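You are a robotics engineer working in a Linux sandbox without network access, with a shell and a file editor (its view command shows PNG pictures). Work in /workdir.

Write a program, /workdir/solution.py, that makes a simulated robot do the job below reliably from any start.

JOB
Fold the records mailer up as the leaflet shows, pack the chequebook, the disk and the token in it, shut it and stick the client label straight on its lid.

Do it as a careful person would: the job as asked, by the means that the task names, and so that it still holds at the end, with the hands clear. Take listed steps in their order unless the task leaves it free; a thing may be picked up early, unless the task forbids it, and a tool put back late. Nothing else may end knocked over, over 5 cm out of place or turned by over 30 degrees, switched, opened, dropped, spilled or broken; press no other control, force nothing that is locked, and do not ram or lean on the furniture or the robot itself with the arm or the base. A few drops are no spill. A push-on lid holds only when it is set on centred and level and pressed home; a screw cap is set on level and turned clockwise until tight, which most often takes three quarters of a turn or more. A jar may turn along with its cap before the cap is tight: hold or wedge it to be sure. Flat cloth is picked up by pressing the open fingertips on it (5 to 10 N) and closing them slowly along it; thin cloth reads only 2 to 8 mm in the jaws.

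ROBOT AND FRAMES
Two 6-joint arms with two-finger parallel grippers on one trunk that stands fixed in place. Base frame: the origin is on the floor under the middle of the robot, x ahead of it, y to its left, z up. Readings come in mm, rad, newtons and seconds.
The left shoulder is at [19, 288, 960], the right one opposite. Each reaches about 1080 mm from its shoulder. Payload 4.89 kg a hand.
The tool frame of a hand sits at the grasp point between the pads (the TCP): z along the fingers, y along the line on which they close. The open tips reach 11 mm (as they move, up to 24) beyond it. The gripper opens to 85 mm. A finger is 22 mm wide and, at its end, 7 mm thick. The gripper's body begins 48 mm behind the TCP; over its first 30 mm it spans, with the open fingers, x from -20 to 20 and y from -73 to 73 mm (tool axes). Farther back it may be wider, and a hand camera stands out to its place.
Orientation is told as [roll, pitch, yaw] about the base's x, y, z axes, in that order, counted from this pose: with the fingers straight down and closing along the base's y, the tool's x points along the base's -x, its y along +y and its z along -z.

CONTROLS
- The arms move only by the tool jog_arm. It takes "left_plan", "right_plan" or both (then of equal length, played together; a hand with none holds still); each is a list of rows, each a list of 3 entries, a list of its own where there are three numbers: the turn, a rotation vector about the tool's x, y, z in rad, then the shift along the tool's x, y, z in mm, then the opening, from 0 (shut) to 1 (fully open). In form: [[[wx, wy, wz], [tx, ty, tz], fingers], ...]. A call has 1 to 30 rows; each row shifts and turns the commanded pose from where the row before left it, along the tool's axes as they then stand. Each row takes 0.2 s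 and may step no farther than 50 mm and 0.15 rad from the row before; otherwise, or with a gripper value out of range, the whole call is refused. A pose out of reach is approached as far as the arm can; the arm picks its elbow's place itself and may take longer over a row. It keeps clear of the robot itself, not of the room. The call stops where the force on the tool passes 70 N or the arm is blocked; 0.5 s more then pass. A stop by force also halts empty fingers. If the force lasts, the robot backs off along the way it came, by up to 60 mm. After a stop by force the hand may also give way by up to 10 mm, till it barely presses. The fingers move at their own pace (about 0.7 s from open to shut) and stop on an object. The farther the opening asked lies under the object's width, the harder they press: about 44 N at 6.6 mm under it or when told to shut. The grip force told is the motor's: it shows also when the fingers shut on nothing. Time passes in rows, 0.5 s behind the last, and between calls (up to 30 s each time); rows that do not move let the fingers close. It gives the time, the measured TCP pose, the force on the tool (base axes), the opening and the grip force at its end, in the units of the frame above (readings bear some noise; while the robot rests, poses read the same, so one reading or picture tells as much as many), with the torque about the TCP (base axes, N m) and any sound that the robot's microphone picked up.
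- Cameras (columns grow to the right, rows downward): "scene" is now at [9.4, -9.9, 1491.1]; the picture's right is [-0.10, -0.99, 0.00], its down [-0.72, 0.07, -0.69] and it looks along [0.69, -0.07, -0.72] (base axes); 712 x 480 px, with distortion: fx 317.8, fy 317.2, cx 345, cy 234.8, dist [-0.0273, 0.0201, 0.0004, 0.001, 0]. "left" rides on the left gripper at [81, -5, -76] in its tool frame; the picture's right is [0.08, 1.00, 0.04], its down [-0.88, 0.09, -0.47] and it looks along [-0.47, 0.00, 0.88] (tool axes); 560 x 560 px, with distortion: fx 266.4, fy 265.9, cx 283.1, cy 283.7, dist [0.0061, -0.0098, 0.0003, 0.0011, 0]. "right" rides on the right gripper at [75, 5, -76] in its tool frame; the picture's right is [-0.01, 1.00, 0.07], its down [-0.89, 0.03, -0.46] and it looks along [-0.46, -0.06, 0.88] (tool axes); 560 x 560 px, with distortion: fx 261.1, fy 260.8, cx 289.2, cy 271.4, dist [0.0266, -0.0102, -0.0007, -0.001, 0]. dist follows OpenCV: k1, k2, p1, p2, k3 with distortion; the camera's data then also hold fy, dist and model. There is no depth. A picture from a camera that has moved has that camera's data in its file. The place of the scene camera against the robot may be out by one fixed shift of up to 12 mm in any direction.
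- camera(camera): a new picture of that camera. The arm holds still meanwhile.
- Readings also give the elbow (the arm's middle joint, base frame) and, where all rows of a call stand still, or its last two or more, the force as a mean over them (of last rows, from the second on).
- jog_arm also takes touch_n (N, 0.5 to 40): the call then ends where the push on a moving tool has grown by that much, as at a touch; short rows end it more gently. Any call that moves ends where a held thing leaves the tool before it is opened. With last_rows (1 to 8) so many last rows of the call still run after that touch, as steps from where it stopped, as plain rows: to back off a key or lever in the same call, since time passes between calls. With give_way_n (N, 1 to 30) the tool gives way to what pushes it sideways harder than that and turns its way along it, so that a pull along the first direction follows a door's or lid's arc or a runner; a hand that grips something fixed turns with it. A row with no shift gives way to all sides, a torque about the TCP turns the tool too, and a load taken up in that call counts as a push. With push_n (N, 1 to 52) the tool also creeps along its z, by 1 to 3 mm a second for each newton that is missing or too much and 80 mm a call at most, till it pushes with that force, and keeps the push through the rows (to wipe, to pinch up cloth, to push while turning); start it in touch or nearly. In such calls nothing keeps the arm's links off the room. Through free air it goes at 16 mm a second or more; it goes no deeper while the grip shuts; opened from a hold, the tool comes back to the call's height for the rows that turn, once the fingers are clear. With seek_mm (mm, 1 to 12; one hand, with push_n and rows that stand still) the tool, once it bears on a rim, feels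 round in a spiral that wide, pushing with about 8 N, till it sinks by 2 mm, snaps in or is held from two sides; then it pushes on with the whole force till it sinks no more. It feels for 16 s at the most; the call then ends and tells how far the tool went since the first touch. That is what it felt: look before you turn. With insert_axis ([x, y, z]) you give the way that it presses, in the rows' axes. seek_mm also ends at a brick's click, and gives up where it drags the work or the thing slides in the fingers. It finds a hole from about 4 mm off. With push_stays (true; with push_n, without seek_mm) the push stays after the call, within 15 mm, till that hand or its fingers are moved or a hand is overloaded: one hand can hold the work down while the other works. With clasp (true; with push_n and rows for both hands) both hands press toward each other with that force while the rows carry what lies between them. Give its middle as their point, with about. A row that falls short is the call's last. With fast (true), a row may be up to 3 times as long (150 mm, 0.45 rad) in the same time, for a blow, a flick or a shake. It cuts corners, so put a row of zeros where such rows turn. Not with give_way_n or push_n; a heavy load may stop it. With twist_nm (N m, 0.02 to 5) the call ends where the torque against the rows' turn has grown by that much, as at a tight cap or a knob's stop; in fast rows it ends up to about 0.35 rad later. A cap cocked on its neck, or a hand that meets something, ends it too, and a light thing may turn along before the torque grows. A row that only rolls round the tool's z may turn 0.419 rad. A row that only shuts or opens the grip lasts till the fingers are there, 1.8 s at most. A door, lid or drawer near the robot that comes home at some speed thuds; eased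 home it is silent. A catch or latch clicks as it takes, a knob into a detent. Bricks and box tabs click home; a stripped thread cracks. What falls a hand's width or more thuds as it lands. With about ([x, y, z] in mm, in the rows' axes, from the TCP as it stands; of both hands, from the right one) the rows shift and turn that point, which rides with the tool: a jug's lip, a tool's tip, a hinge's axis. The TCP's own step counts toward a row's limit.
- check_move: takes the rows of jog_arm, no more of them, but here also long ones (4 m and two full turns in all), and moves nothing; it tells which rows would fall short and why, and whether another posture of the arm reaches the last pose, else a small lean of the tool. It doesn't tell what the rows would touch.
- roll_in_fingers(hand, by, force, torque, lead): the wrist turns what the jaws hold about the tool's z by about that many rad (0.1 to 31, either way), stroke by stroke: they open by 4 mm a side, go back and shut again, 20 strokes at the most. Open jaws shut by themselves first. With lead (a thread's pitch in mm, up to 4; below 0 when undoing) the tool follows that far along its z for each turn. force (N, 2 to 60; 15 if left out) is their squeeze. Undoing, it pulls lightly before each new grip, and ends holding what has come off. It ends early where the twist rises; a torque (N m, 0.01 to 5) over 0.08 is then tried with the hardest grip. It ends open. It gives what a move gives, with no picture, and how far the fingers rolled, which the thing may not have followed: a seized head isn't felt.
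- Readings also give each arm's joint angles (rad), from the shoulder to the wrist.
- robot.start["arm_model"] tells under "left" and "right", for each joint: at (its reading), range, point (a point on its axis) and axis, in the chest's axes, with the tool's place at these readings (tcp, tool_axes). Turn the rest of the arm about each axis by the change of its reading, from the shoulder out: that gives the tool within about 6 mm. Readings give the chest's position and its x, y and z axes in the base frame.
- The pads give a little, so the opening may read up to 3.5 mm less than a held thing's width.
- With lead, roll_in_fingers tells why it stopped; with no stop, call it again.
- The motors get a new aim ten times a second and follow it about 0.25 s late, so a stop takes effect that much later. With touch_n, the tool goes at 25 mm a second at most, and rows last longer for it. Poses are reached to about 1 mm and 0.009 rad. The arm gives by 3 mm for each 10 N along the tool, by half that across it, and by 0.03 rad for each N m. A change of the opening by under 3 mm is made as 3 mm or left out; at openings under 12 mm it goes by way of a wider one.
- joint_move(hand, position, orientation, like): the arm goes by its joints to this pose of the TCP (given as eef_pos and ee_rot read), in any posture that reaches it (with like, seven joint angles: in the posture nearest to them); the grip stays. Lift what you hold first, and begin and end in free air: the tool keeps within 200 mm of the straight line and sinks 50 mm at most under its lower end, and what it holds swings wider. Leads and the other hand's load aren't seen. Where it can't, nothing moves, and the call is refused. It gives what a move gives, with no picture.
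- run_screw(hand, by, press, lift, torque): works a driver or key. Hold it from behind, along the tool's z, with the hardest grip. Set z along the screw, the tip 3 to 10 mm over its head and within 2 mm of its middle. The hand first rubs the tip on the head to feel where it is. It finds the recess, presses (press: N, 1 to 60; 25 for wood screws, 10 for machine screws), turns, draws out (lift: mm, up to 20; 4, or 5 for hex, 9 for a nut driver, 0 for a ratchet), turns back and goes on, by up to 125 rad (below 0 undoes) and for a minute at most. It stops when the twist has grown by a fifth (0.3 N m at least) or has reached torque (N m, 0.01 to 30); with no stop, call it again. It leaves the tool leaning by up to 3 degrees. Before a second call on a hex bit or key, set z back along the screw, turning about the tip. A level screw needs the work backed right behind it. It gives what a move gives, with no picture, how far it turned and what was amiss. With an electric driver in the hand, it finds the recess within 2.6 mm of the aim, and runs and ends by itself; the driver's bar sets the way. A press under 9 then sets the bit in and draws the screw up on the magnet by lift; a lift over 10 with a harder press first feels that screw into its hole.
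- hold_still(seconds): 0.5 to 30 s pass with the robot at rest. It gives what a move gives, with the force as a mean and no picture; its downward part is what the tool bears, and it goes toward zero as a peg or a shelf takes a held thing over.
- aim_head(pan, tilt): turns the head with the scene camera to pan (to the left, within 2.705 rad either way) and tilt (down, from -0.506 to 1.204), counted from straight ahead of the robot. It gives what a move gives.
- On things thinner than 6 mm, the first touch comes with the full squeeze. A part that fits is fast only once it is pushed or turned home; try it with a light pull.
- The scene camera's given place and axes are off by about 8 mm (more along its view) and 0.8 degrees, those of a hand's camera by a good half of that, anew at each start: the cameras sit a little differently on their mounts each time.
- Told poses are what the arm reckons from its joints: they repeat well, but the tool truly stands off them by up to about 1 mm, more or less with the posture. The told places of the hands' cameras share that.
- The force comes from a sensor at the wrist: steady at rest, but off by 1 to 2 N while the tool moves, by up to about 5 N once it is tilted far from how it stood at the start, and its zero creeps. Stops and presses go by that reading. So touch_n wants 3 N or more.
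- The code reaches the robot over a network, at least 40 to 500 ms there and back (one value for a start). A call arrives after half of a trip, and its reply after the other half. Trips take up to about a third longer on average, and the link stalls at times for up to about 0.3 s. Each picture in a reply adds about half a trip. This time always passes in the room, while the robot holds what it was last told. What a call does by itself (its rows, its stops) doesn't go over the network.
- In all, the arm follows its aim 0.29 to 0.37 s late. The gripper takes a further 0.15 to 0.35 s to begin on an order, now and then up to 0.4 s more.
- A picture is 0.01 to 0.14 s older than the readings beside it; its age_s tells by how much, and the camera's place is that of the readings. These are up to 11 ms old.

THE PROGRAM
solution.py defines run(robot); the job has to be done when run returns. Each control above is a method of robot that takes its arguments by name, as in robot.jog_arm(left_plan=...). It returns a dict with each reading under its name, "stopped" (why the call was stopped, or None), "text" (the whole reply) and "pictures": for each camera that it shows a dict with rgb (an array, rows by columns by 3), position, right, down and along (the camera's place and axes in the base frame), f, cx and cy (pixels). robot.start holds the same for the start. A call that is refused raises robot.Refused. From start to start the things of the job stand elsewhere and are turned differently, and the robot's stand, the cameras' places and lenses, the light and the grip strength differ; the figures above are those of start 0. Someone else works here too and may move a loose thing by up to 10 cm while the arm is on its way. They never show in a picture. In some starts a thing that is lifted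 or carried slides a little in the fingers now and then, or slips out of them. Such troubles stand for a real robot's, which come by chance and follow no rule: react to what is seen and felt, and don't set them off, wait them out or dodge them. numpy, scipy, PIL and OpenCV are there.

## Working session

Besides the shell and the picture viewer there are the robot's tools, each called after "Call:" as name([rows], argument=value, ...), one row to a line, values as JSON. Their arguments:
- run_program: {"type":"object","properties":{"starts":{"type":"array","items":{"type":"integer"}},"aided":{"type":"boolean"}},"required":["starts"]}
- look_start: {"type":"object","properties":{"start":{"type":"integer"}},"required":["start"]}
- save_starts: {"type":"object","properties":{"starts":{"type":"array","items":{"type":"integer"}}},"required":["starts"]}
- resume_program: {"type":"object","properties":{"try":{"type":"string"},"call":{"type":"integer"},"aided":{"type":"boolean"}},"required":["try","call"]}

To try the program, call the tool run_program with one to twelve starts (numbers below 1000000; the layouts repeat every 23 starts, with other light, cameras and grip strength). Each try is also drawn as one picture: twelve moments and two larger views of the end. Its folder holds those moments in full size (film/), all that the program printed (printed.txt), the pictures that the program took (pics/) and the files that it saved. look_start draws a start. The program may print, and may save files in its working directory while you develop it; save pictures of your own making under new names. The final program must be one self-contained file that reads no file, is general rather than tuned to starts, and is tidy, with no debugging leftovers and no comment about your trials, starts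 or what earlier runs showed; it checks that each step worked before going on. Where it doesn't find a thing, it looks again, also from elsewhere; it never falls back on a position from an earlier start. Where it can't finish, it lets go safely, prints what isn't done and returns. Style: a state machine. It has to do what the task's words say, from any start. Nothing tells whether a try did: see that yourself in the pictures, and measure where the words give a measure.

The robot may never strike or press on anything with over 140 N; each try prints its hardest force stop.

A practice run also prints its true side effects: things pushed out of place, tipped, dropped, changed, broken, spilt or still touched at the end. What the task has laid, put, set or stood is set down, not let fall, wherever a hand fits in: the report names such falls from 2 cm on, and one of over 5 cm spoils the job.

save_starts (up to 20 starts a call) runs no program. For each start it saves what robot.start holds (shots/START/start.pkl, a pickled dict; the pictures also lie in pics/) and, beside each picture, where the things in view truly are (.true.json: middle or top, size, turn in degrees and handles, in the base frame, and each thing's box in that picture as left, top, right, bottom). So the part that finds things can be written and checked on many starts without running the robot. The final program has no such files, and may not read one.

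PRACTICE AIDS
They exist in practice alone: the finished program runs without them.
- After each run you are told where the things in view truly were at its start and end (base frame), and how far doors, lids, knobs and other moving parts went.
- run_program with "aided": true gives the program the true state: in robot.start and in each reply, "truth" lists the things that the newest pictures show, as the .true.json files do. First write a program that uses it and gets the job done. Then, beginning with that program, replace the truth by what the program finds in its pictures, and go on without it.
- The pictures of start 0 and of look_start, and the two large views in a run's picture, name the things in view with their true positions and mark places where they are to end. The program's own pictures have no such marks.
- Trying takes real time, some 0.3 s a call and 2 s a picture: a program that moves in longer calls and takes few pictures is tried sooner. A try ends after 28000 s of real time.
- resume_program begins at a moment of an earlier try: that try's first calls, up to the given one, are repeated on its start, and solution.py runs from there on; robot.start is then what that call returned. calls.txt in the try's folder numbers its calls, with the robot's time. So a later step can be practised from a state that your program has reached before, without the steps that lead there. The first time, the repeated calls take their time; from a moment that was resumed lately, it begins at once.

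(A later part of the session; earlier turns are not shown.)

```bash
cd /workdir; cat src/e_job.py
```

```text
# ---------------------------------------------------------------- the job

ITEMS = ('chequebook', 'disk', 'token')
PAD_THICKNESS = 4
WALL_REST = 85                             # where a well creased wall springs back to
LID_REST = -16                             # the open lid leans back


def lid_frame(angle):
    """In the mailer's frame: z runs from the lid's hinge along the lid, y out of its top."""
    return shift(0, 59, 70.5) @ turn(X, angle)


def flap_frame(lid, angle):
    return lid_frame(lid) @ shift(0, 0, 114.8) @ turn(X, angle)


class Job:
    """State machine: each state does one step, checks it and names the next state."""

    def __init__(self, robot):
        self.arms = Arms(robot)
        self.eyes = Eyes(robot, self.arms)
        self.pad = None
        self.box = None

    # ---- moves in the mailer's frame

    def placed(self, way):
        return [w if np.ndim(w) == 0 else self.box @ w for w in way]

    def stroke(self, hand, way, **options):
        return self.arms.stroke(hand, self.placed(way), **options)

    def over(self, hand, goal, height, gap=None, then=()):
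        """Rise to `height` over the pad, cross to `goal` (base frame) and come down on it."""
        def raised(T):
            return shift(0, 0, max(0, self.pad[2, 3] + height - T[2, 3])) @ T
        opening = [] if gap is None else [gap]
        self.arms.travel(hand, [raised(self.arms.pose(hand)), *opening, raised(goal), goal, *then])

    def reach(self, hand, goal, gap=0, height=130):
        self.over(hand, self.box @ goal, height, gap)

    def work_place(self):
        """On the near end of the desk pad, facing the robot: both arms reach the mailer there."""
        return self.pad @ level(-245, -30, 0, np.clip(-80 - yaw_of(self.pad), -60, -45))

    def nearer_hand(self, point):
        return min(HANDS, key=lambda h: np.linalg.norm(point[:2] - self.arms.base[h]))

    def stand_clear(self, hand):
        """Out of the other arm's way and of the head's view."""
        place = (520, self.work_place()[1, 3] - SIDE[hand] * 430, self.pad[2, 3] + 290)
        self.over(hand, tool(place), 250)

    def stand_by(self, hand):
        s = SIDE[hand]
        self.over(hand, self.work_place() @ tool((s * 260, -90, 190), (s * 15, 0), (s, -1, 0)), 200)

    def hold_base(self, hand, place, lean, camera, gap=0):
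        self.reach(hand, touching((*place, 7), Z, lean, camera), gap)
        self.arms.press(hand, 32)

    # ---- states

    def survey(self):
        self.pad, self.box = self.eyes.survey()
        return 'clear_space'

    def grasp_pose(self, hand, item, gap):
        """Fingers straight down across the item, with the camera on the side toward the arm."""
        camera = item[:3, 0] * np.sign((self.arms.base[hand] - item[:2, 3]) @ item[:2, 0])
        return tool(item[:3, 3] + 4 * Z, camera=camera, gap=gap)

    def pick(self, hand, name):
        item, size = self.eyes.item(name)
        for _ in range(5):
            self.over(hand, shift(0, 0, 40) @ self.grasp_pose(hand, item, size[1]), 100, size[1] + 18)
            before, (item, size) = item, self.eyes.item(name)
            if apart(before, item)[0] > 10:
                continue
            self.arms.travel(hand, [self.grasp_pose(hand, item, size[1])])
            if abs(self.arms.grip(hand, size[1] - 8) - size[1]) < 6:
                return item, size
            item, size = self.eyes.item(name)
        raise Trouble(f'the {name} is not in the hand')

    def set_down(self, hand):
        if not self.arms.feel_down(hand, 25):
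            raise Trouble('nothing was felt under the thing in the hand')
        self.arms.grip(hand, self.arms.opening(hand) + 9)

    def clear_space(self):
        spots = [level(-545, -40, -4, 45), level(-520, -165, -4, 45), level(-430, -195, -4, 45)]
        hand = self.nearer_hand(self.work_place()[:3, 3])
        self.stand_clear(OTHER[hand])
        for name, spot in zip(ITEMS, spots):
            item, size = self.pick(hand, name)
            self.over(hand, shift(0, 0, 8) @ self.grasp_pose(hand, self.pad @ spot, size[1]), 80)
            self.set_down(hand)
        self.stand_clear('left')
        return 'fetch_blank'

    def fetch_blank(self):
        """Take the blank between its two left slots, bring it near and break the long creases on the pad."""
        hand, arms = 'right', self.arms
        self.box = self.eyes.mailer(self.box)
        self.reach(hand, tool((-84, 0, 8), (33, 0), -X, 55, (-11, 0)), 55)
        arms.feel_down(hand, 14)
        arms.nudge(hand, -2.5 * Z)
        if abs(arms.grip(hand, 28) - 36.5) > 3:
            raise Trouble('the fingers missed the slots')
        held = inv(self.box) @ arms.pose(hand)
        held[1, 3] = 0
        arms.travel(hand, [shift(0, 0, 4) @ arms.pose(hand)])
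        self.box = self.work_place()
        self.stroke(hand, [shift(0, 0, 4) @ held], rad=0.07)
        for y, angle in ((59, -45), (-59, 50)):
            tilts = [turn(X, angle * k, (0, y, 1.5)) for k in (0.25, 0.5, 0.75, 1, 0.75, 0.5, 0.25, 0)]
            self.stroke(hand, [shift(0, 0, 2) @ T @ held for T in tilts[:4]])
            self.stroke(hand, [shift(0, 0, 2) @ T @ held for T in tilts[4:]])
        self.stroke(hand, [held])
        arms.grip(hand, 55)
        self.stand_by(hand)
        return 'raise_back_wall'

    def wall_push(self, s, end, angle, lean, radius):
        """The fingers of side `s` behind the front (end -1) or the back wall (end 1) at this angle."""
        along = np.array([0, end * cos(angle), sin(angle)])
        behind = np.array([0, end * sin(angle), -cos(angle)])
        give = np.interp(angle, (130, 145, 162), (0, 7, 13))
        return touching((s * 30, end * 59, 1.5 - give) + radius * along + 1.5 * behind, behind, (s * 20, lean), s * X)

    def raise_back_wall(self):
        self.box = self.eyes.mailer(self.box)
        hand = min(HANDS, key=lambda h: np.linalg.norm(apply(self.box, (SIDE[h] * 250, 280, 0))[:2] - self.arms.base[h]))
        s = SIDE[hand]

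        def finger(x, y, z, out, back):
            return tool((s * x, y, z), (s * out, back), s * X)
        self.hold_base(OTHER[hand], (-s * 25, -38), (0, -38), -Y, 40)
        self.reach(hand, finger(100, 268, 28, 48, 0))
        self.stroke(hand, [finger(70, 268, 28, 48, 0), finger(70, 262, 65, 50, 0), finger(70, 238, 110, 50, 10),
                           finger(70, 208, 145, 50, 20), finger(70, 165, 178, 48, 28), finger(68, 112, 195, 42, 32),
                           finger(55, 80, 190, 25, 32)])
        self.stroke(hand, [finger(35, 80, 120, 20, 32), finger(30, 74, 70, 20, 32)])
        arc = [self.wall_push(s, 1, a, np.interp(a, (90, 150), (32, 10)), 54) for a in range(90, 163, 9)]
        self.stroke(hand, arc, rest=2)
        self.stroke(hand, arc[::-1] + [finger(70, 95, 40, 35, 35), finger(170, 125, 40, 40, 25)])
        self.stand_by(hand)
        return 'raise_front_wall'

    def raise_front_wall(self):
        self.box = self.eyes.mailer(self.box)
        self.hold_base('right', (40, 24), (18, 0), -Y)
        self.reach('left', tool((-30, -142, 9), (-20, -45), -X), height=70)
        arc = [self.wall_push(-1, -1, a, np.interp(a, (70, 150), (-45, -10)), np.interp(a, (20, 90), (60, 54)))
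               for a in range(18, 163, 9)]
        self.stroke('left', arc, rest=2)
        self.stroke('left', arc[:6:-1] + [tool((-30, -100, 45), (-20, -35), -X)])
        return 'raise_right_side'

    def ear_push(self, s, end, angle):
        up = np.array([0, end * cos(80), sin(80)])
        inward = np.array([0, -end * sin(80), cos(80)])
        along = s * X * cos(angle) + inward * sin(angle)
        behind = s * X * sin(angle) - inward * cos(angle)
        lean = (s * 42, np.interp(angle, (20, 110), (0, -22)) if end > 0 else 0)
        return touching((s * 87.5, end * 59, 1.5) + 22 * up + 40 * along + 1.5 * behind, behind, lean, s * X)

    def on_front_wall(self, hand, angle, sunk=0):
        s = SIDE[hand]
        return shift(0, 0, -sunk) @ turn(X, 90 - angle, (0, -59, 1.5)) @ tool((s * 35, -59, 30), (s * 20, 0), s * X, 3)

    def fold_ears(self, hand):
        s = SIDE[hand]
        for end in (-1, 1):
            start = tool((s * 165, end * 122, 24), (s * 42, 0), s * X)
            self.reach(hand, start, height=0)
            self.stroke(hand, [shift(-s * 50, 0, 0) @ start] + [self.ear_push(s, end, a) for a in range(-40, 141, 20)], rest=1)
            self.stroke(hand, [self.ear_push(s, end, 110), self.ear_push(s, end, 80), tool((s * 165, end * 8, 30), (s * 42, 0), s * X)])

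    def side_point(self, s, folds, radius):
        """A point on the back of an inner wall, and the normal there, with the side's three creases at `folds`."""
        angles = np.cumsum([*folds, -90])
        ways = np.column_stack([s * cos(angles), 0 * angles, sin(angles)])
        return np.array([s * 90.8, 0, 1.5]) + (69.2, 7.3, radius, 1.5) @ ways, ways[3]

    def side_push(self, s, folds, radius, lean, gap):
        """The upper finger behind the inner wall."""
        point, normal = self.side_point(s, folds, radius)
        edge = 7 if normal @ (-s * cos(lean), 0, sin(lean)) < 0 else 0
        return tool(point, (s * lean, 0), -Y, gap, (0, s * (gap / 2 + edge)))

    def raise_side(self, hand):
        """Turn the ears in, tip the box for the fingers to get under its side, and raise that against the ears."""
        s, holder = SIDE[hand], OTHER[hand]
        self.stand_by(hand)
        self.box = self.eyes.mailer(self.box)
        self.reach(holder, self.on_front_wall(holder, WALL_REST), 30)
        self.arms.grip(holder, 0)
        self.stroke(holder, [self.on_front_wall(holder, 80, sunk=4)])
        self.fold_ears(hand)
        self.stroke(holder, [turn(Y, -s * 7, (-s * 91, 0, 0)) @ self.on_front_wall(holder, 80)])
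        under = [tool((s * x, 0, z), (s * 48, 0), -Y) for x, z in ((255, 9), (226, 9), (222, 20))]
        self.reach(hand, under[0])
        self.stroke(hand, under)
        self.stroke(holder, [self.on_front_wall(holder, 80, sunk=4)])
        arc = [self.side_push(s, (a, 9, 9), 54, 48, 0) for a in range(16, 89, 12)]
        self.stroke(hand, arc)
        self.stroke(hand, arc[:0:-1] + [shift(s * 40, 0, 0) @ arc[1]], step=40)

    def raise_right_side(self):
        self.stand_by('left')
        self.raise_side('right')
        self.arms.nudge('left', 4 * Z)
        self.arms.grip('left', 25)
        return 'raise_left_side'

    def raise_left_side(self):
        self.raise_side('left')
        return 'square_walls'

    def square_walls(self):
        """Pinch the left back ear and turn it down to the floor, which stands the back wall upright."""
        arms = self.arms

        def on_ear(wall):
            return turn(X, wall - 90, (0, 59, 1.5)) @ tool((-87.5, 32, 28), (0, -20), -Y, 3)
        self.reach('left', on_ear(71), 34, height=150)
        arms.grip('left', 0)
        self.stroke('left', [on_ear(80)])
        free = arms.force('left')[2]
        for wall in range(84, 106, 3):
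            self.stroke('left', [on_ear(wall)])
            if arms.force('left')[2] > free + 3:
                break
        self.stroke('left', [shift(0, 0, -4) @ on_ear(wall - 5)])
        self.stroke('right', [self.on_front_wall('right', 90)])
        arms.grip('right', 25)
        return 'roll_right_wall'

    def roll_over(self, hand):
        """Lay the side over the ears, then shut the jaws on it with each fingertip staying at its place on the card."""
        s = SIDE[hand]
        under = self.side_push(s, (15, 0, 0), 56, 48, 16)
        self.reach(hand, shift(s * 36, 0, 0) @ under, 16, height=170)
        way = [under]
        for a in range(18, 91, 8):
            gap = np.interp(a, (18, 42), (16, 80))
            way += [gap, self.side_push(s, (a, 9, 9), 56, np.interp(a, (50, 90), (48, 36)), gap)]
        self.stroke(hand, way)
        self.stroke(hand, [self.side_push(s, (90, a, 9), 56 - a / 20, 36, 80) for a in range(21, 82, 12)], step=10)
        way = []
        for a in range(3, 85, 3):
            top = np.interp(a, (20, 65), (90, 58))
            dx, _, dz = self.side_point(s, (90, top, 90 + a - top), 52 - a / 20)[0] - (s * 92.5, 0, 27)
            way += self.round_wall(s, np.hypot(dx, dz), np.degrees(np.arctan(-dz / dx)))
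        self.arms.clicks = 0
        self.stroke(hand, way + self.round_wall(s, 13.5), rest=2)
        self.free_tabs(hand)

    def round_wall(self, s, gap, lean=0):
        """Opening and pose with the outer fingertip on the outer wall."""
        return [gap, tool((s * 92.5, 0, 25), (lean, 0), -Y, gap, (0, -s * gap / 2))]

    def free_tabs(self, hand):
        """Where the tabs drag on the base, rock the jaws so that they lift the inner wall."""
        s = SIDE[hand]
        for _ in range(4):
            gap = self.arms.opening(hand)
            if gap < 16.5:
                return
            upright, rocked = (self.round_wall(s, gap, s * lean)[1] for lean in (0, min(9, 1.2 * (gap - 10))))
            self.stroke(hand, [0, upright, rocked], rest=2)
            self.stroke(hand, [upright] + self.round_wall(s, 13.5), rest=2)
        raise Trouble(f'the {hand} inner wall does not come down')

    def press_tabs_home(self, hand):
        """The other hand presses on the rolled wall while the jaws round it bring the tabs to their slots."""
        s, other, arms = SIDE[hand], OTHER[hand], self.arms

        def presser(x, y, z):
            return touching((s * x, y, z), Z, (-s * 57.5, -36), (s * 0.42, -0.91, 0))
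        self.reach(other, presser(10, -60, 100))
        self.stroke(other, [presser(50, -52, 88), presser(88, -45, 80)])
        arms.feel_down(other, 16)
        for force, gap in ((32, 10), (38, 13.5), (42, 9), (45, 13.5), (48, 10), (50, 13.5), (52, 8), (54, 13.5), (54, 9.5)):
            arms.nudge(other, np.clip((arms.force(other)[2] - force) / ARM_STIFFNESS, -14, 0) * Z, step=4)
            self.stroke(hand, [gap, self.round_wall(s, max(gap, 10))[1]], rest=4)
            if arms.clicks >= 2:
                break
        else:
            raise Trouble(f'the tabs of the {hand} wall have not clicked home')
        self.stroke(hand, [8, self.round_wall(s, 10)[1]], rest=1)
        arms.nudge(other, 36 * Z)
        self.reach(other, presser(10, -60, 100), height=0)

    def roll_right_wall(self):
        self.roll_over('right')
        return 'lock_right_wall'

    def lock_right_wall(self):
        self.arms.nudge('left', 4 * Z)
        self.arms.grip('left', 25)
        self.press_tabs_home('right')
        return 'roll_left_wall'

    def roll_left_wall(self):
        self.box = self.eyes.mailer(self.box)
        self.roll_over('left')
        return 'lock_left_wall'

    def lock_left_wall(self):
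        self.arms.grip('right', 25)
        self.press_tabs_home('left')
        self.arms.grip('left', 25)
        self.stand_by('right')
        return 'fold_wings'

    def hold_wall(self, hand, x=87, y=-15):
        """Hold the box down with the fingertips' edge across the top of a side wall."""
        s = SIDE[hand]
        self.reach(hand, touching((s * x, y, 77), Z, (s * 26.6, -40.9), (s * 0.87, 0.5, 0)))
        self.arms.press(hand, 24)

    def fold_wing(self, hand):
        """Crease a wing while the other hand pinches the far corner of the lid."""
        s, holder, lid = SIDE[hand], OTHER[hand], lid_frame(LID_REST)
        corner = lid @ tool((-s * 56, 0, 101), (-s * 38, 0), -s * X, 3)
        off_corner = corner @ shift(0, 0, -65)

        def push(angle):
            wing = lid @ turn(Z, -s * angle, (s * 79.3, 0, 0))
            lean = (s * 45, np.interp(angle, (0, 150), (10, -12)))
            return touching(apply(wing, (s * 123, 1.5, 66)), wing[:3, 1], lean, s * X)
        self.reach(holder, off_corner, 60, 0)
        self.stroke(holder, [corner])
        self.arms.grip(holder, 0)
        self.reach(hand, shift(s * 50, 0, 0) @ push(-15), height=0)
        self.stroke(hand, [push(a) for a in range(-15, 166, 15)], rest=2)
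        self.stroke(hand, [push(a) for a in (135, 105, 70)] + [shift(s * 50, 0, 0) @ push(70)])
        self.arms.grip(holder, 30)
        self.stroke(holder, [off_corner])
        self.stand_by(holder)
        self.stand_by(hand)

    def fold_wings(self):
        self.stand_by('left')
        for hand in HANDS:
            self.box = self.eyes.mailer(self.box)
            self.fold_wing(hand)
        self.box = self.eyes.mailer(self.box)
        return 'fold_tuck_flap'

    def fold_tuck_flap(self):
        hand = self.nearer_hand(self.box[:3, 3])
        s = SIDE[hand]

        def on_flap(lid, flap, off=0):
            return flap_frame(lid, flap) @ tool((s * 15, 0, 42), (s * 20, 0), s * X, 3) @ shift(0, 0, -off)
        self.hold_wall(OTHER[hand])
        self.reach(hand, on_flap(LID_REST, 0, 45), 70, 290)
        self.stroke(hand, [on_flap(LID_REST, 0)])
        self.arms.grip(hand, 0)
        self.stroke(hand, [on_flap(np.interp(a, (0, 130), (LID_REST, -55)), a) for a in range(10, 131, 10)], rest=1)
        self.stroke(hand, [on_flap(-45, 110), on_flap(-35, 90), on_flap(-26, 70)])
        self.arms.grip(hand, 40)
        self.stroke(hand, [on_flap(-26, 70, 60)])
        return 'pack'

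    def pack(self):
        hand = self.nearer_hand(self.box[:3, 3])
        self.stand_clear(OTHER[hand])
        floor = 3
        for name in ITEMS:
            item, size = self.pick(hand, name)
            self.over(hand, self.box @ tool((0, 4, floor + 10), camera=-Y, gap=size[1]), 125)
            print('weight', self.arms.force(hand))
            self.set_down(hand)
            self.arms.nudge(hand, (95 - floor) * Z, step=45)
            print('empty', self.arms.force(hand))
            floor += size[2]
        return 'shut_lid'

    def shut_lid(self):
        """One finger leads the tuck flap in behind the front wall, and the other takes the lid down."""
        hand, arms = self.nearer_hand(self.box[:3, 3]), self.arms
        s = SIDE[hand]

        def astride(lid, lift=0):
            flap = np.interp(lid, (-26, -15, 10, 40, 58, 72), (70, 85, 105, 116, 116, 104))
            edge = 7 * (lid + flap < 90)
            on_flap = apply(flap_frame(lid, flap), (0, 1.5 + lift, 31 + edge))
            _, dy, dz = apply(lid_frame(lid), (0, 1.5, 54)) - on_flap
            lean, gap = max(0, np.degrees(np.arctan2(dz, dy))), max(52, np.hypot(dy, max(0, dz)))
            return gap, tool(on_flap, (0, -lean), s * X, gap, (0, s * (gap / 2 + edge)))

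        def on_lid(lid):
            return 85, tool(apply(lid_frame(lid), (0, 1.5, 54)), (0, np.interp(lid, (72, 91), (-10, 3))), s * X, 85, (0, -s * 42.5))
        self.reach(hand, astride(-26, 25)[1], 52, 270)
        self.hold_wall(OTHER[hand], 94, -28)
        self.stroke(hand, [w for lid in range(-26, 61, 2) for w in astride(lid)])
        self.stroke(hand, [w for lid in range(62, 73, 2) for w in astride(lid)])
        self.stroke(hand, [w for lid in range(73, 82, 2) for w in on_lid(lid)], step=4)
        self.stroke(hand, [w for lid in range(83, 92, 2) for w in on_lid(lid)], step=4)
        self.reach(hand, tool((0, -42, 95), camera=s * X), 0, 125)
        self.stroke(hand, [tool((0, -42, 71), camera=s * X)], step=5, rest=1)
        self.stand_by(hand)
        self.stand_by(OTHER[hand])
        return 'fetch_label'

    def fetch_label(self):
        hand, arms = 'right', self.arms
        label = self.eyes.label()
        pinch = label @ tool((0, -26, -1), (0, -62), -X)
        self.over(hand, shift(*label[:3, 1] * -40) @ pinch, 140, 30)
        arms.stroke(hand, [pinch])
        arms.grip(hand, 0)
        arms.nudge(hand, 60 * Z, step=4)
        return 'stick_label'

    def shot(self, text):
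        r = self.arms.robot.camera(camera='right')
        t = truth(r).get('client label')
        if t: print(text, apply(inv(self.arms.pose('right')), t['centre']), apply(inv(self.box), t['centre']), t['size'], t['yaw'], t['tilt'], t['foot_top_z'])

    def stick_label(self):
        arms = self.arms

        def holding(height):
            return tool((19, 40 - np.sqrt(65.5 ** 2 - height ** 2), 72 + height), (0, -62), -X)
        self.reach('right', shift(0, 0, 25) @ holding(36), 0, 170)
        self.shot('over')
        for hs in ((36, 30), (24, 18), (12, 6)):
            self.stroke('right', [holding(h) for h in hs], step=4)
            self.shot('down')
        self.reach('left', touching((19, 22, 80), Z, (-35, 0), -X))
        arms.press('left', 8)
        self.shot('pressed')
        self.stroke('right', [14, tool((19, -25, 78), (0, -62), -X, 14, (0, -7))], rest=2)
        self.shot('open')
        arms.nudge('right', self.box[:3, 1] * -30, step=3)
        self.shot('out')
        for y in (-28, -10):
            self.reach('right', touching((19, y, 82), Z, (30, 0), X), 0, 100)
            arms.feel_down('right', 20, 8)
            self.shot('dab')
        self.stand_by('left')
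        self.reach('right', tool((0, 30, 200), (0, 0), -Y), 85)
        self.shot('end')
        self.stand_by('right')
        return 'done'

    def run(self, state='survey'):
        while state != 'done':
            state = getattr(self, state)()


def run(robot):
    Job(robot).run()
```

```bash
cd /workdir; cat dev/mk.py dev/overlay.py dev/vis0.py dev/layouts.py dev/sheet.py dev/dry.py dev/dry_stubs.py dev/kin.py
```

```text
"""mk.py [from=RUN:state] [first=state] [stop=state] [x=extra.py] [final=1]"""
import sys, glob, pickle, base64, re
def source(a):
    src = ''.join(open(f).read() for f in sorted(glob.glob('/workdir/src/[a-z]_*.py')))
    if a.get('final'): return src
    if 'x' in a: src += '\n' + open('/workdir/dev/' + a['x']).read()
    saved, call = '', 0
    if 'from' in a:
        run, st = a['from'].split(':'); f = glob.glob(f'/workdir/runs/{run}*/at_{st}.pkl'); f = sorted(f, key=len)[0]
        raw = open(f, 'rb').read(); saved = base64.b64encode(raw).decode(); call = pickle.loads(raw)['call']
        print('resume', f.split('/')[3], 'call', call)
    states = sorted((set(re.findall(r"return '(\w+)'", src)) | set(re.findall(r"^    '(\w+)': '", src, re.M)) | {'survey'}) & set(re.findall(r'def (\w+)\(self\)', src)))
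    return src + f"\nSAVED = {saved!r}\nCALL0 = {call}\nSTOP = {a.get('stop')!r}\nFIRST = {a.get('first')!r}\nSTATES = {states}\nQUIET = {bool(a.get('quiet'))}\n" + open('/workdir/dev/overlay.py').read()
if __name__ == '__main__':
    open('/workdir/solution.py', 'w').write(source(dict(x.split('=') for x in sys.argv[1:])))


# ======== practice overlay
import pickle, base64, sys, traceback
np.set_printoptions(precision=1, suppress=True, linewidth=200)
SHORT = {'front wall': 'F', 'back wall': 'B', 'lid': 'Lid', 'tuck flap': 'Tk', 'left lid wing': 'LW', 'right lid wing': 'RW',
         'left front ear': 'LFe', 'right front ear': 'RFe', 'left back ear': 'LBe', 'right back ear': 'RBe',
         'left outer wall': 'LO', 'left wall top': 'LT', 'left inner wall': 'LI', 'right outer wall': 'RO', 'right wall top': 'RT', 'right inner wall': 'RI'}
def truth(r): return {t['name']: t for t in r.get('truth', [])}
LOCAL = {'left front ear': (-114, -92), 'front wall': (0, -93.1), 'left wall top': (-163.5, 0), 'left outer wall': (-125.4, 0), 'left inner wall': (-200.7, 0),
         'right front ear': (114, -92), 'left lid wing': (-105, 185.6), 'right lid wing': (105, 185.6), 'left back ear': (-114, 92.2), 'right back ear': (114, 92.2),
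         'right outer wall': (125.4, 0), 'back wall': (0, 93.7), 'tuck flap': (0, 273.7), 'lid': (0, 185.6), 'right wall top': (163.5, 0), 'right inner wall': (200.7, 0)}
def flat_truth(r):
    d = truth(r); m = d['records mailer']
    A = [(0, 0)]; B = [m['centre'][:2]]
    for k, v in LOCAL.items():
        t = d.get('records mailer ' + k)
        if t and abs(t['centre'][2] - m['centre'][2]) < 3: A.append(v); B.append(t['centre'][:2])
    A = np.array(A, float); B = np.array(B, float)
    a = (A - A.mean(0)) @ [1, 1j]; c = (B - B.mean(0)) @ [1, 1j]
    yaw = np.degrees(np.angle((c * a.conj()).sum())) if len(A) > 2 else m['yaw']
    z = (m['foot_top_z'][0] + m['centre'][2] - 1.5 + m['foot_top_z'][1] - 3) / 3
    return level(*(B.mean(0) - turn(Z, yaw)[:2, :2] @ A.mean(0)), z, yaw)
STD = ('time_s', 'left_', 'right_', 'chest', 'head', 'left joints', 'right joints', 'stopped')
class Spy:
    def __init__(s, robot):
        s.r = robot; s.start = dict(robot.start); s.Refused = robot.Refused; s.n = CALL0; s.job = None; s.ang = {}; s.m = None
    def __getattr__(s, name):
        def call(**kw):
            r = getattr(s.r, name)(**kw); s.n += 1
            if name == 'jog_arm' and not QUIET: s.log(r, [h for h in HANDS if h + '_plan' in kw][0])
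            return r
        return call
    def log(s, r, h):
        f = sys._getframe(); names = []
        while f:
            if isinstance(f.f_locals.get('self'), Job) and f.f_code.co_name not in ('stroke', 'run', 'over', 'reach'): names.append(f'{f.f_code.co_name[:9]}:{f.f_lineno - f.f_code.co_firstlineno}')
            f = f.f_back
        M = s.job.box if s.job.box is not None else np.eye(4)
        T = pose(Rotation.from_euler('xyz', r[h + '_ee_rot']).as_matrix() @ np.diag([-1., 1, -1]), r[h + '_eef_pos'])
        tip = apply(inv(M) @ T, (0, 0, tip_reach(min(85, r[h + '_finger_gap'])))); F = M[:3, :3].T @ r[h + '_contact_force']
        d = truth(r); o = []
        m = d.get('records mailer')
        if m:
            q = apply(inv(M), m['centre']) - (0, 0, 1.5); t = f"M({q[0]:.0f},{q[1]:.0f},{q[2]:.0f} y{wrap(m['yaw'] - yaw_of(M)):.0f} t{m['tilt']})".replace('-0', '0')
            if t != s.m: o.append(t); s.m = t
        for k, v in SHORT.items():
            t = d.get('records mailer ' + k)
            if t and abs(t['now'] - s.ang.get(v, 0)) > 1.2: s.ang[v] = t['now']; o.append(f"{v}={t['now']:.0f}")
        ex = [l for l in r['text'].split('\n') if l and not l.startswith(STD)]
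        print(s.n, names[0] if names else '', h[0].upper(), '%.0f,%.0f,%.0f' % tuple(tip), 'F%.0f,%.0f,%.0f' % tuple(F.round() + 0), 'g%.1f' % r[h + '_finger_gap'], *o, (r['stopped'] or '')[18:60], *[e[:90] for e in ex])
def run(robot):
    spy = Spy(robot); state = 'survey'
    if SAVED:
        d = pickle.loads(base64.b64decode(SAVED)); spy.start.update(d['start'])
        job = Job.__new__(Job); job.arms = Arms.__new__(Arms); job.eyes = Eyes.__new__(Eyes)
        job.__dict__.update(d['job']); job.arms.__dict__.update(d['arms']); job.eyes.__dict__.update(d['eyes'])
        job.arms.__dict__.setdefault('clicks', 0); job.arms.__dict__.setdefault('carrying', set())
        job.arms.robot = job.eyes.robot = spy; job.eyes.arms = job.arms; state = FIRST or d['state']
    else:
        job = Job(spy)
    spy.job = job
    keep = lambda o, *no: {k: v for k, v in o.items() if k not in no}
    class Stop(BaseException): pass
    def wrapped(name, fn):
        def go():
            print(f"== {name} call {spy.n} t={job.arms.reply['time_s']:.0f}")
            if not QUIET:
                a = keep(job.arms.__dict__, 'robot'); a['reply'] = keep(a['reply'], 'pictures')
                pickle.dump(dict(state=name, call=spy.n, start=keep(spy.start, 'pictures', 'truth'), job={k: v for k, v in keep(job.__dict__, 'arms', 'eyes').items() if not callable(v)},
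                                 arms=a, eyes=keep(job.eyes.__dict__, 'robot', 'arms', 'shots')), open(f'at_{name}.pkl', 'wb'))
            if name == STOP: raise Stop
            return fn()
        return go
    for name in STATES: setattr(job, name, wrapped(name, getattr(job, name)))
    try: job.run(state)
    except Stop: pass
    except Trouble as e: print('TROUBLE', e)
    print('END', ' '.join(f'{k}={v:.0f}' for k, v in spy.ang.items()))
def load_pic(path):
    p = json.load(open(path.replace('.png', '.json')))
    p['rgb'] = cv2.imread(path)[:, :, ::-1].copy()
    return p
def project(pic, P):
    P = np.asarray(P, float)
    R = Rot.from_matrix(np.column_stack([pic['right'], pic['down'], pic['along']])).as_matrix()
    c = (P - pic['position']) @ R
    z = np.maximum(c[..., 2], 1e-3)
    x, y = np.clip(c[..., 0] / z, -1.8, 1.8), np.clip(c[..., 1] / z, -1.8, 1.8)
    k1, k2, p1, p2, k3 = pic['dist']; r2 = x * x + y * y
    k = 1 + r2 * (k1 + r2 * (k2 + r2 * k3))
    return np.stack([pic['f'] * (x * k + 2 * p1 * x * y + p2 * (r2 + 2 * x * x)) + pic['cx'],
                     pic['fy'] * (y * k + p1 * (r2 + 2 * y * y) + 2 * p2 * x * y) + pic['cy']], -1)
def rectify(pic, M, xr, yr, step):
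    X, Y = np.meshgrid(np.arange(xr[0], xr[1], step), np.arange(yr[1], yr[0], -step))
    uv = project(pic, np.stack([X, Y, 0 * X], -1) @ M[:3, :3].T + M[:3, 3]).astype(np.float32)
    return cv2.remap(pic['rgb'], uv[..., 0], uv[..., 1], cv2.INTER_CUBIC)
import json, pickle
exec(open('/workdir/dev/lib1.py').read())
def layout(n):
    d = {}
    for c in ('scene', 'left', 'right'):
        for t in json.load(open(f'/workdir/shots/{n}/pics/000_{c}.true.json'))['things']: d[t['name']] = t
    return d
HALF = [(0,-127),(87.5,-127),(116,-122.5),(141,-108.5),(141,-65),(90,-61),(160,-59.5),(167,-55.5),(236,-52.5),(236,52.5),(167,55.5),(160,59.5),(90,61),(141,65),(141,108.5),(116,122.5),(80,128),(115,144),(139.5,178),(139.5,214),(80,235),(75.5,243),(75.5,285),(55,304),(0,304)]
OUT = np.array(HALF + [(-x, y) for x, y in HALF[::-1]], float)
def rect(c, s, yaw): return np.array([[-1,-1],[1,-1],[1,1],[-1,1]]) * np.array(s[:2]) / 2 @ rz(yaw)[:2,:2].T + np.array(c[:2])
def draw(n, extra=()):
    d = layout(n); im = np.full((330, 330, 3), 255, np.uint8)
    def poly(P, col, fill=True):
        q = np.round(np.c_[130 - P[:,1]/4.5, 325 - P[:,0]/4.5]).astype(np.int32)
        cv2.fillPoly(im, [q], col) if fill else cv2.polylines(im, [q], True, col)
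    L = d['client label']; R = rz(L['yaw'])[:2,:2]; l = np.array(L['centre'][:2]); pc = l - R @ [246, 43]
    poly(rect(pc + R @ [30,140], (1400,800), L['yaw']), (190,220,230)); poly(rect(pc, (740,470), L['yaw']), (170,110,60))
    poly(rect(l + R @ [-256,329+60], (420,100), L['yaw']), (120,120,120)); poly(rect(l + R @ [0,73], (75,140), L['yaw']), (0,0,0))
    m = d['records mailer']; poly(OUT @ rz(m['yaw'])[:2,:2].T + m['centre'][:2], (100,150,190))
    for k, col in (('chequebook',(0,160,0)),('disk',(0,0,200)),('token',(0,220,240))):
        if k in d: poly(rect(d[k]['centre'], d[k]['size'], d[k]['yaw']), col)
    for y in (420,-420): poly(rect((60,y),(60,60),0), (0,0,0))
    for P in extra: poly(P, (255,0,255), False)
    cv2.putText(im, str(n), (3,15), 0, 0.5, (0,0,0))
    return im, pc, L['yaw']
if __name__ == '__main__':
    ims = []
    for n in range(23):
        im, pc, yaw = draw(n); ims.append(im); m = layout(n)['records mailer']
        print(n, pc.round(), yaw, 'blank in pad', (rz(-yaw)[:2,:2] @ (m['centre'][:2] - pc)).round(), m['yaw'] - yaw)
    ims.append(ims[0] * 0)
    cv2.imwrite('/workdir/tmp/a.png', np.vstack([np.hstack(ims[i:i+6]) for i in range(0, 24, 6)]))
import sys
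from PIL import Image, ImageDraw
# usage: sheet.py out cols scale rot files...
out, cols, scale, rot = sys.argv[1], int(sys.argv[2]), float(sys.argv[3]), int(sys.argv[4])
fs = sys.argv[5:]
ims = [Image.open(f).convert('RGB').rotate(rot) for f in fs]
ims = [i.resize((int(i.width*scale), int(i.height*scale)), Image.LANCZOS) for i in ims]
w = max(i.width for i in ims); h = max(i.height for i in ims)
W = Image.new('RGB', (w*cols, h*((len(ims)+cols-1)//cols)))
for k, (i, f) in enumerate(zip(ims, fs)):
    d = ImageDraw.Draw(i); n = f.split('/')[-1][:-4]; d.rectangle([0, 0, 7*len(n), 12], fill='black'); d.text((1, 0), n, fill='yellow')
    W.paste(i, (w*(k % cols), h*(k//cols)))
W.save(out)
"""Dry run on kinematics alone: reach, joint limits, wrist height, arm-to-arm distance."""
import sys, json, pickle, io, contextlib
sys.path.insert(0, '/workdir/dev'); import mk
exec(mk.source({'quiet': 1})); Rot = Rotation
exec(open('/workdir/dev/kin.py').read())
def segd(A, B):
    a = np.concatenate([np.linspace(p, q, 8) for p, q in zip(A, A[1:])]); b = np.concatenate([np.linspace(p, q, 8) for p, q in zip(B, B[1:])])
    return np.linalg.norm(a[:, None] - b, axis=2).min()
class Fake:
    Refused = KeyError
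    def __init__(s, n):
        s.start = pickle.load(open(f'/workdir/shots/{n}/start.pkl', 'rb')); d = {}
        for c in ('scene', 'left', 'right'):
            for t in json.load(open(f'/workdir/shots/{n}/pics/000_{c}.true.json'))['things']: d[t['name']] = t
        s.start['truth'] = list(d.values()); s.r = dict(s.start, stopped=None); s.z = d['records mailer']['foot_top_z'][0]
        s.k = {h: Kin(s.start['arm_model'][h], s.start['chest position']) for h in HANDS}
        s.q = {h: np.array(s.start[h + '_joint angles'])[Kin.IDX] for h in HANDS}
        s.T = {h: Arms(s).pose(h) for h in HANDS}; s.worst = {}
    def note(s, key, v):
        f = sys._getframe(); names = []
        while f:
            if isinstance(f.f_locals.get('self'), Job) and f.f_code.co_name not in ('stroke', 'run', 'over', 'reach'): names.append(f'{f.f_code.co_name}:{f.f_lineno - f.f_code.co_firstlineno}')
            f = f.f_back
        k = (key, '<'.join(names[:2])); s.worst[k] = min(v, s.worst.get(k, 1e9))
    def chain(s, h):
        F, pts, axs = s.k[h].fk(s.q[h]); return [pts[2], pts[3], pts[4], apply(F, (0, 0, -242)), apply(F, (0, 0, -110))]
    def jog_arm(s, **kw):
        for h in HANDS:
            for w, t, g in kw.get(h + '_plan', []):
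                assert np.linalg.norm(w) <= 0.15 and np.linalg.norm(t) <= 50 and 0 <= g <= 1
                if 'touch_n' in kw: t = np.array(t) * 0.4
                s.T[h] = s.T[h] @ pose(Rot.from_rotvec(w).as_matrix(), t); s.r[h + '_finger_gap'] = g * 85
                if np.linalg.norm(t) + np.linalg.norm(w) == 0: continue
                q, ok = s.k[h].ik(s.T[h], s.q[h], 25); jump = np.abs(q - s.q[h]).max(); s.q[h] = q
                if not ok: s.note('IKFAIL ' + h, -round(apart(s.k[h].fk(q)[0], s.T[h])[0]))
                if apart(s.k[h].fk(q)[0], s.T[h])[0] > 10: raise Trouble('ik')
                elif q[2] < 0.3: s.note('stretch ' + h, round(q[2], 2))
                m = np.minimum(q - s.k[h].rng[:, 0], s.k[h].rng[:, 1] - q); m[2] = 2.86 - q[2]
                if m.min() < 0.2: s.note(f'limit{m.argmin()} ' + h, round(m.min(), 2))
                if jump > 0.45: s.note('jump ' + h, -round(jump, 2))
                c = s.chain(h); low = min(p[2] for p in c[:4]) - s.z
                if low < 100: s.note('low ' + h, round(low))
                d = segd(c, s.chain(OTHER[h]))
                if d < 150: s.note('near', round(d))
            s.r[h + '_eef_pos'] = s.T[h][:3, 3].tolist(); s.r[h + '_ee_rot'] = Rot.from_matrix(s.T[h][:3, :3] @ np.diag([-1., 1, -1])).as_euler('xyz').tolist()
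        return dict(s.r, stopped='touch' if 'touch_n' in kw else None)
    def camera(s, **kw): return s.r
    aim_head = hold_still = camera
exec(open('/workdir/dev/dry_stubs.py').read())
def one(n):
    f = Fake(n)
    with contextlib.redirect_stdout(io.StringIO()) as o: run(f)
    if 'TROUBLE' in o.getvalue() or 'Not done' in o.getvalue(): print(n, [l for l in o.getvalue().split('\n') if 'TROUBLE' in l or 'Not done' in l][0][:80], end='; ')
    return f.worst
if __name__ == '__main__':
    from multiprocessing import Pool
    ns = [int(a) for a in sys.argv[1:]] or range(23); res = {}
    for n, w in zip(ns, Pool(2).map(one, ns)):
        for k, v in w.items(): res.setdefault(k, []).append((v, n))
    print()
    for k, v in list(res.items())[:25]: print(*k, len(v), 'starts; worst', ' '.join(f'{a}@{n}' for a, n in sorted(v)[:3]))
Eyes.mailer = lambda self, box: box
_grip = Arms.grip
Arms.grip = lambda self, hand, gap: _grip(self, hand, gap) + 8
Arms.clicks = property(lambda s: 2, lambda s, v: None)
class Kin:
    """Forward and inverse kinematics of one arm from robot.start['arm_model']."""
    IDX = [0, 1, 3, 4, 5, 6]
    def __init__(s, model, chest):
        s.at = np.array(model['at'])[s.IDX]
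        s.rng = np.array(model['range'])[s.IDX]
        s.pt = np.array(model['point'])[s.IDX] + chest
        s.ax = np.array([unit(a) for a in np.array(model['axis'])[s.IDX]])
        s.T0 = pose(Rot.from_matrix(np.array(model['tool_axes']).T).as_matrix(), np.array(model['tcp']) + chest)
        s.K = np.array([np.cross(np.eye(3), a) for a in s.ax])
    def fk(s, q):
        R = np.eye(3); t = np.zeros(3); pts = []; axs = []
        for i in range(6):
            pts.append(R @ s.pt[i] + t); axs.append(R @ s.ax[i])
            d = q[i] - s.at[i]; K = s.K[i]
            Ri = np.eye(3) + np.sin(d) * K + (1 - np.cos(d)) * K @ K
            t = R @ (s.pt[i] - Ri @ s.pt[i]) + t; R = R @ Ri
        return pose(R, t) @ s.T0, np.array(pts), np.array(axs)
    def ik(s, T, q, iters=60):
        q = np.array(q, float)
        for _ in range(iters):
            F, pts, axs = s.fk(q)
            e = np.r_[(T[:3, 3] - F[:3, 3]) / 300, Rot.from_matrix(T[:3, :3] @ F[:3, :3].T).as_rotvec()]
            if np.abs(e).max() < 3e-4: break
            J = np.vstack([np.cross(axs, F[:3, 3] - pts).T / 300, axs.T])
            dq = np.linalg.solve(J.T @ J + 1e-3 * np.eye(6), J.T @ e)
            q = np.clip(q + dq * min(1, 0.3 / np.abs(dq).max()), s.rng[:, 0], s.rng[:, 1])
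        return q, np.abs(e).max() < 2e-3
```

```bash
cd /workdir; ls shots shots/0 shots/0/pics; cat shots/0/pics/*scene*.true.json | head -150; ls runs/044_start0 runs/044_start0/pics | head -60
```

```text
shots:
0
1
10
11
12
13
14
15
16
17
18
19
2
20
21
22
3
4
5
6
7
8
9

shots/0:
pics
start.pkl

shots/0/pics:
000_left.json
000_left.png
000_left.true.json
000_right.json
000_right.png
000_right.true.json
000_scene.json
000_scene.png
000_scene.true.json
{"time_s": 0.0, "things": [{"name": "records mailer", "centre": [799.0, -316.0, 738.0], "size": [181.0, 118.0, 3.0], "yaw": -46.0, "tilt": 0, "foot_top_z": [737.0, 740.0], "box": [380, 197, 436, 240]}, {"name": "chequebook", "centre": [737.0, -42.0, 744.0], "size": [92.0, 53.0, 15.0], "yaw": 91.0, "tilt": 0, "foot_top_z": [737.0, 752.0], "box": [317, 226, 346, 242]}, {"name": "records mailer inside", "top": [802.0, -313.0, 740.0], "size": [137.0, 91.0], "yaw": -46.0}, {"name": "disk", "centre": [522.0, -40.0, 743.0], "size": [82.0, 50.0, 15.0], "yaw": 8.0, "tilt": 3, "foot_top_z": [733.0, 753.0], "box": [324, 275, 348, 306]}, {"name": "token", "centre": [807.0, 28.0, 745.0], "size": [70.0, 42.0, 16.0], "yaw": 142.0, "tilt": 0, "foot_top_z": [737.0, 753.0], "box": [298, 211, 320, 231]}, {"name": "client label", "centre": [1080.0, -372.0, 807.0], "size": [60.0, 80.0, 0.0], "yaw": -40.0, "tilt": 0, "foot_top_z": [807.0, 808.0], "box": [395, 149, 420, 162]}, {"name": "records mailer left front ear", "centre": [654.0, -298.0, 738.0], "handles": [[643.0, -281.0, 738.0]], "moves": "turns", "axis": [0.72, 0.7, 0.0], "pivot": [671.0, -318.0, 738.0], "now": -0.0, "shut_open": [90.0, 0.0], "box": [402, 240, 428, 257]}, {"name": "records mailer front wall", "centre": [733.0, -380.0, 738.0], "moves": "turns", "axis": [-0.7, 0.72, 0.0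], "pivot": [757.0, -357.0, 738.0], "now": 0.0, "shut_open": [90.0, 0.0], "box": [409, 211, 453, 250]}, {"name": "records mailer left wall top", "centre": [686.0, -198.0, 738.0], "moves": "turns", "axis": [0.72, 0.7, 0.0], "pivot": [688.0, -201.0, 738.0], "now": -0.0, "shut_open": [90.0, 0.0], "box": [367, 235, 396, 253]}, {"name": "records mailer left outer wall", "centre": [712.0, -225.0, 738.0], "moves": "turns", "axis": [0.72, 0.7, 0.0], "pivot": [736.0, -250.0, 738.0], "now": -0.0, "shut_open": [90.0, 0.0], "box": [367, 223, 408, 253]}, {"name": "records mailer left inner wall", "centre": [660.0, -172.0, 738.0], "handles": [[642.0, -153.0, 738.0]], "moves": "turns", "axis": [0.72, 0.7, 0.0], "pivot": [684.0, -196.0, 738.0], "now": -0.0, "shut_open": [90.0, 0.0], "box": [354, 236, 395, 266]}, {"name": "records mailer right front ear", "centre": [813.0, -461.0, 738.0], "handles": [[830.0, -474.0, 738.0]], "moves": "turns", "axis": [-0.72, -0.7, 0.0], "pivot": [793.0, -444.0, 738.0], "now": -0.0, "shut_open": [90.0, 0.0], "box": [437, 205, 457, 220]}]}runs/044_start0:
at_fetch_label.pkl
at_shut_lid.pkl
at_stick_label.pkl
calls.txt
film
film.png
pics
printed.txt
solution.py

runs/044_start0/pics:
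265_scene.json
265_scene.png
272_right.json
272_right.png
274_right.json
274_right.png
276_right.json
276_right.png
278_right.json
278_right.png
282_right.json
282_right.png
284_right.json
284_right.png
286_right.json
286_right.png
289_right.json
289_right.png
292_right.json
292_right.png
296_right.json
296_right.png
```

```bash
cd /workdir; for r in 018 028 032 039 041 043; do echo $r $(ls runs/${r}_start0/pics | grep png | tr '\n' ' '); done; cat runs/044_start0/calls.txt | tail -5; df -h /workdir | tail -1
```

```text
018 000_left.png 000_right.png 000_scene.png
028
032
039
041
043 261_scene.png 263_right.png 266_right.png 268_right.png 270_right.png 272_right.png 274_right.png 276_right.png 278_right.png
237 559.7 s jog_arm
238 562.7 s jog_arm
239 566.4 s jog_arm
240 566.6 s camera
241 569.3 s jog_arm
/dev/vda        252G  1.8G   80G   3% /ls: cannot access 'runs/028_start0/pics': No such file or directory
ls: cannot access 'runs/032_start0/pics': No such file or directory
ls: cannot access 'runs/039_start0/pics': No such file or directory
ls: cannot access 'runs/041_start0/pics': No such file or directory
```

View /workdir/start0/pics/000_scene.png

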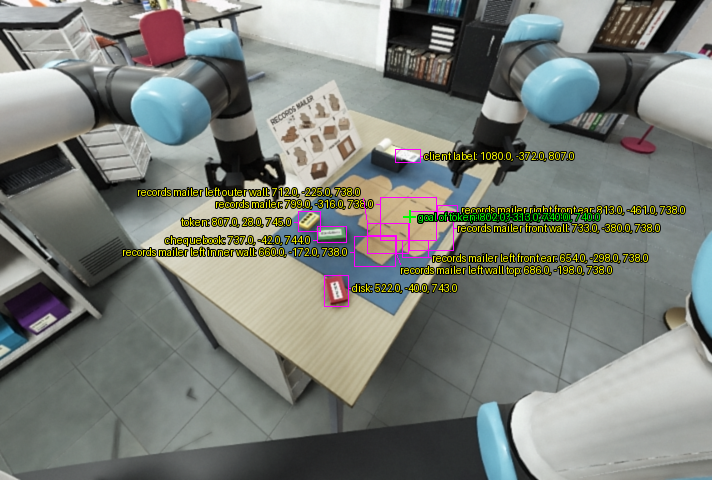

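```bash
cd /workdir; cat > tmp/a.py <<'E'
import pickle, numpy as np, cv2, json
np.set_printoptions(precision=2, suppress=True)
rows=[]
for s in (1,22):
    rec=pickle.load(open(f'runs/013_start{s}/rec.pkl','rb'))
    for r in rec: print(r[0], np.array(r[2]['position']), np.array(r[2]['along']))
    rows.append(np.hstack([cv2.resize(r[2]['rgb'],(320,320),interpolation=cv2.INTER_AREA) for r in rec]))
cv2.imwrite('tmp/a.png', np.vstack(rows)[:,:,::-1])
S=set()
for n in range(23):
    for t in json.load(open(f'shots/{n}/pics/000_scene.true.json'))['things']:
        if t['name'] in('records mailer','client label'): S.add((t['name'],tuple(t['size'])))
print(S)
s=pickle.load(open('shots/3/start.pkl','rb')); print(s.keys()); print(s['text'][-900:])
E
python3 tmp/a.py
```

```text
right [ 742.5 -423.1 1021.3] [ 0.57 -0.5  -0.65]
right [ 721.  -604.1  924.3] [ 0.61  0.42 -0.67]
right [ 763.6 -358.1  903.5] [ 0.03 -0.68 -0.73]
right [ 652.8 -366.9  804.7] [ 0.47 -0.57 -0.67]
right [ 705.3 -331.1  805.8] [ 0.25 -0.7  -0.67]
right [ 706.  -247.8 1013.4] [ 0.73  0.07 -0.68]
right [ 821.1 -383.9  915.6] [ 0.11  0.7  -0.7 ]
right [ 670.5 -188.3  894.1] [ 0.5  -0.42 -0.76]
right [ 601.1 -272.2  795.8] [ 0.71 -0.04 -0.7 ]
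right [ 610.9 -209.6  796. ] [ 0.66 -0.28 -0.7 ]
{('records mailer', (181.0, 118.0, 3.0)), ('client label', (60.0, 80.0, 0.0))}
dict_keys(['stopped', 'text', 'time_s', 'left_eef_pos', 'left_ee_rot', 'left_contact_force', 'left_moment', 'left_finger_gap', 'left_gripper_force', 'left_joint angles', 'left_elbow', 'right_eef_pos', 'right_ee_rot', 'right_contact_force', 'right_moment', 'right_finger_gap', 'right_gripper_force', 'right_joint angles', 'right_elbow', 'chest position', 'chest axes', 'head pan, tilt', 'pictures', 'arm_model'])
time_s: 0.0
left_eef_pos: [589.1, 96.1, 1030.3]
left_ee_rot: [0.0, 0.0, 0.002]
left_contact_force: [0.0, 0.0, 0.0]
left_moment: [0.0, 0.0, 0.0]
left_finger_gap: 85.2
left_gripper_force: 0.0
left_joint angles: [0.332, 0.298, 0.0, 1.513, 1.813, 1.571, 0.333]
left_elbow: [176.0, 372.9, 1366.0]
right_eef_pos: [561.9, -426.0, 1053.0]
right_ee_rot: [0.0, -0.002, 0.0]
right_contact_force: [0.0, 0.0, 0.0]
right_moment: [0.0, 0.0, 0.0]
right_finger_gap: 85.2
right_gripper_force: 0.0
right_joint angles: [-0.283, 0.003, 0.0, 1.799, 1.803, 1.569, -0.283]
right_elbow: [64.1, -414.0, 1385.0]
chest position: [0.1, 0.1, 960.1]
chest axes: [[1.0, 0.0005, 0.0], [-0.0005, 1.0, 0.0], [0.0, 0.0, 1.0]]
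head pan, tilt: [-0.124, 0.752]
```

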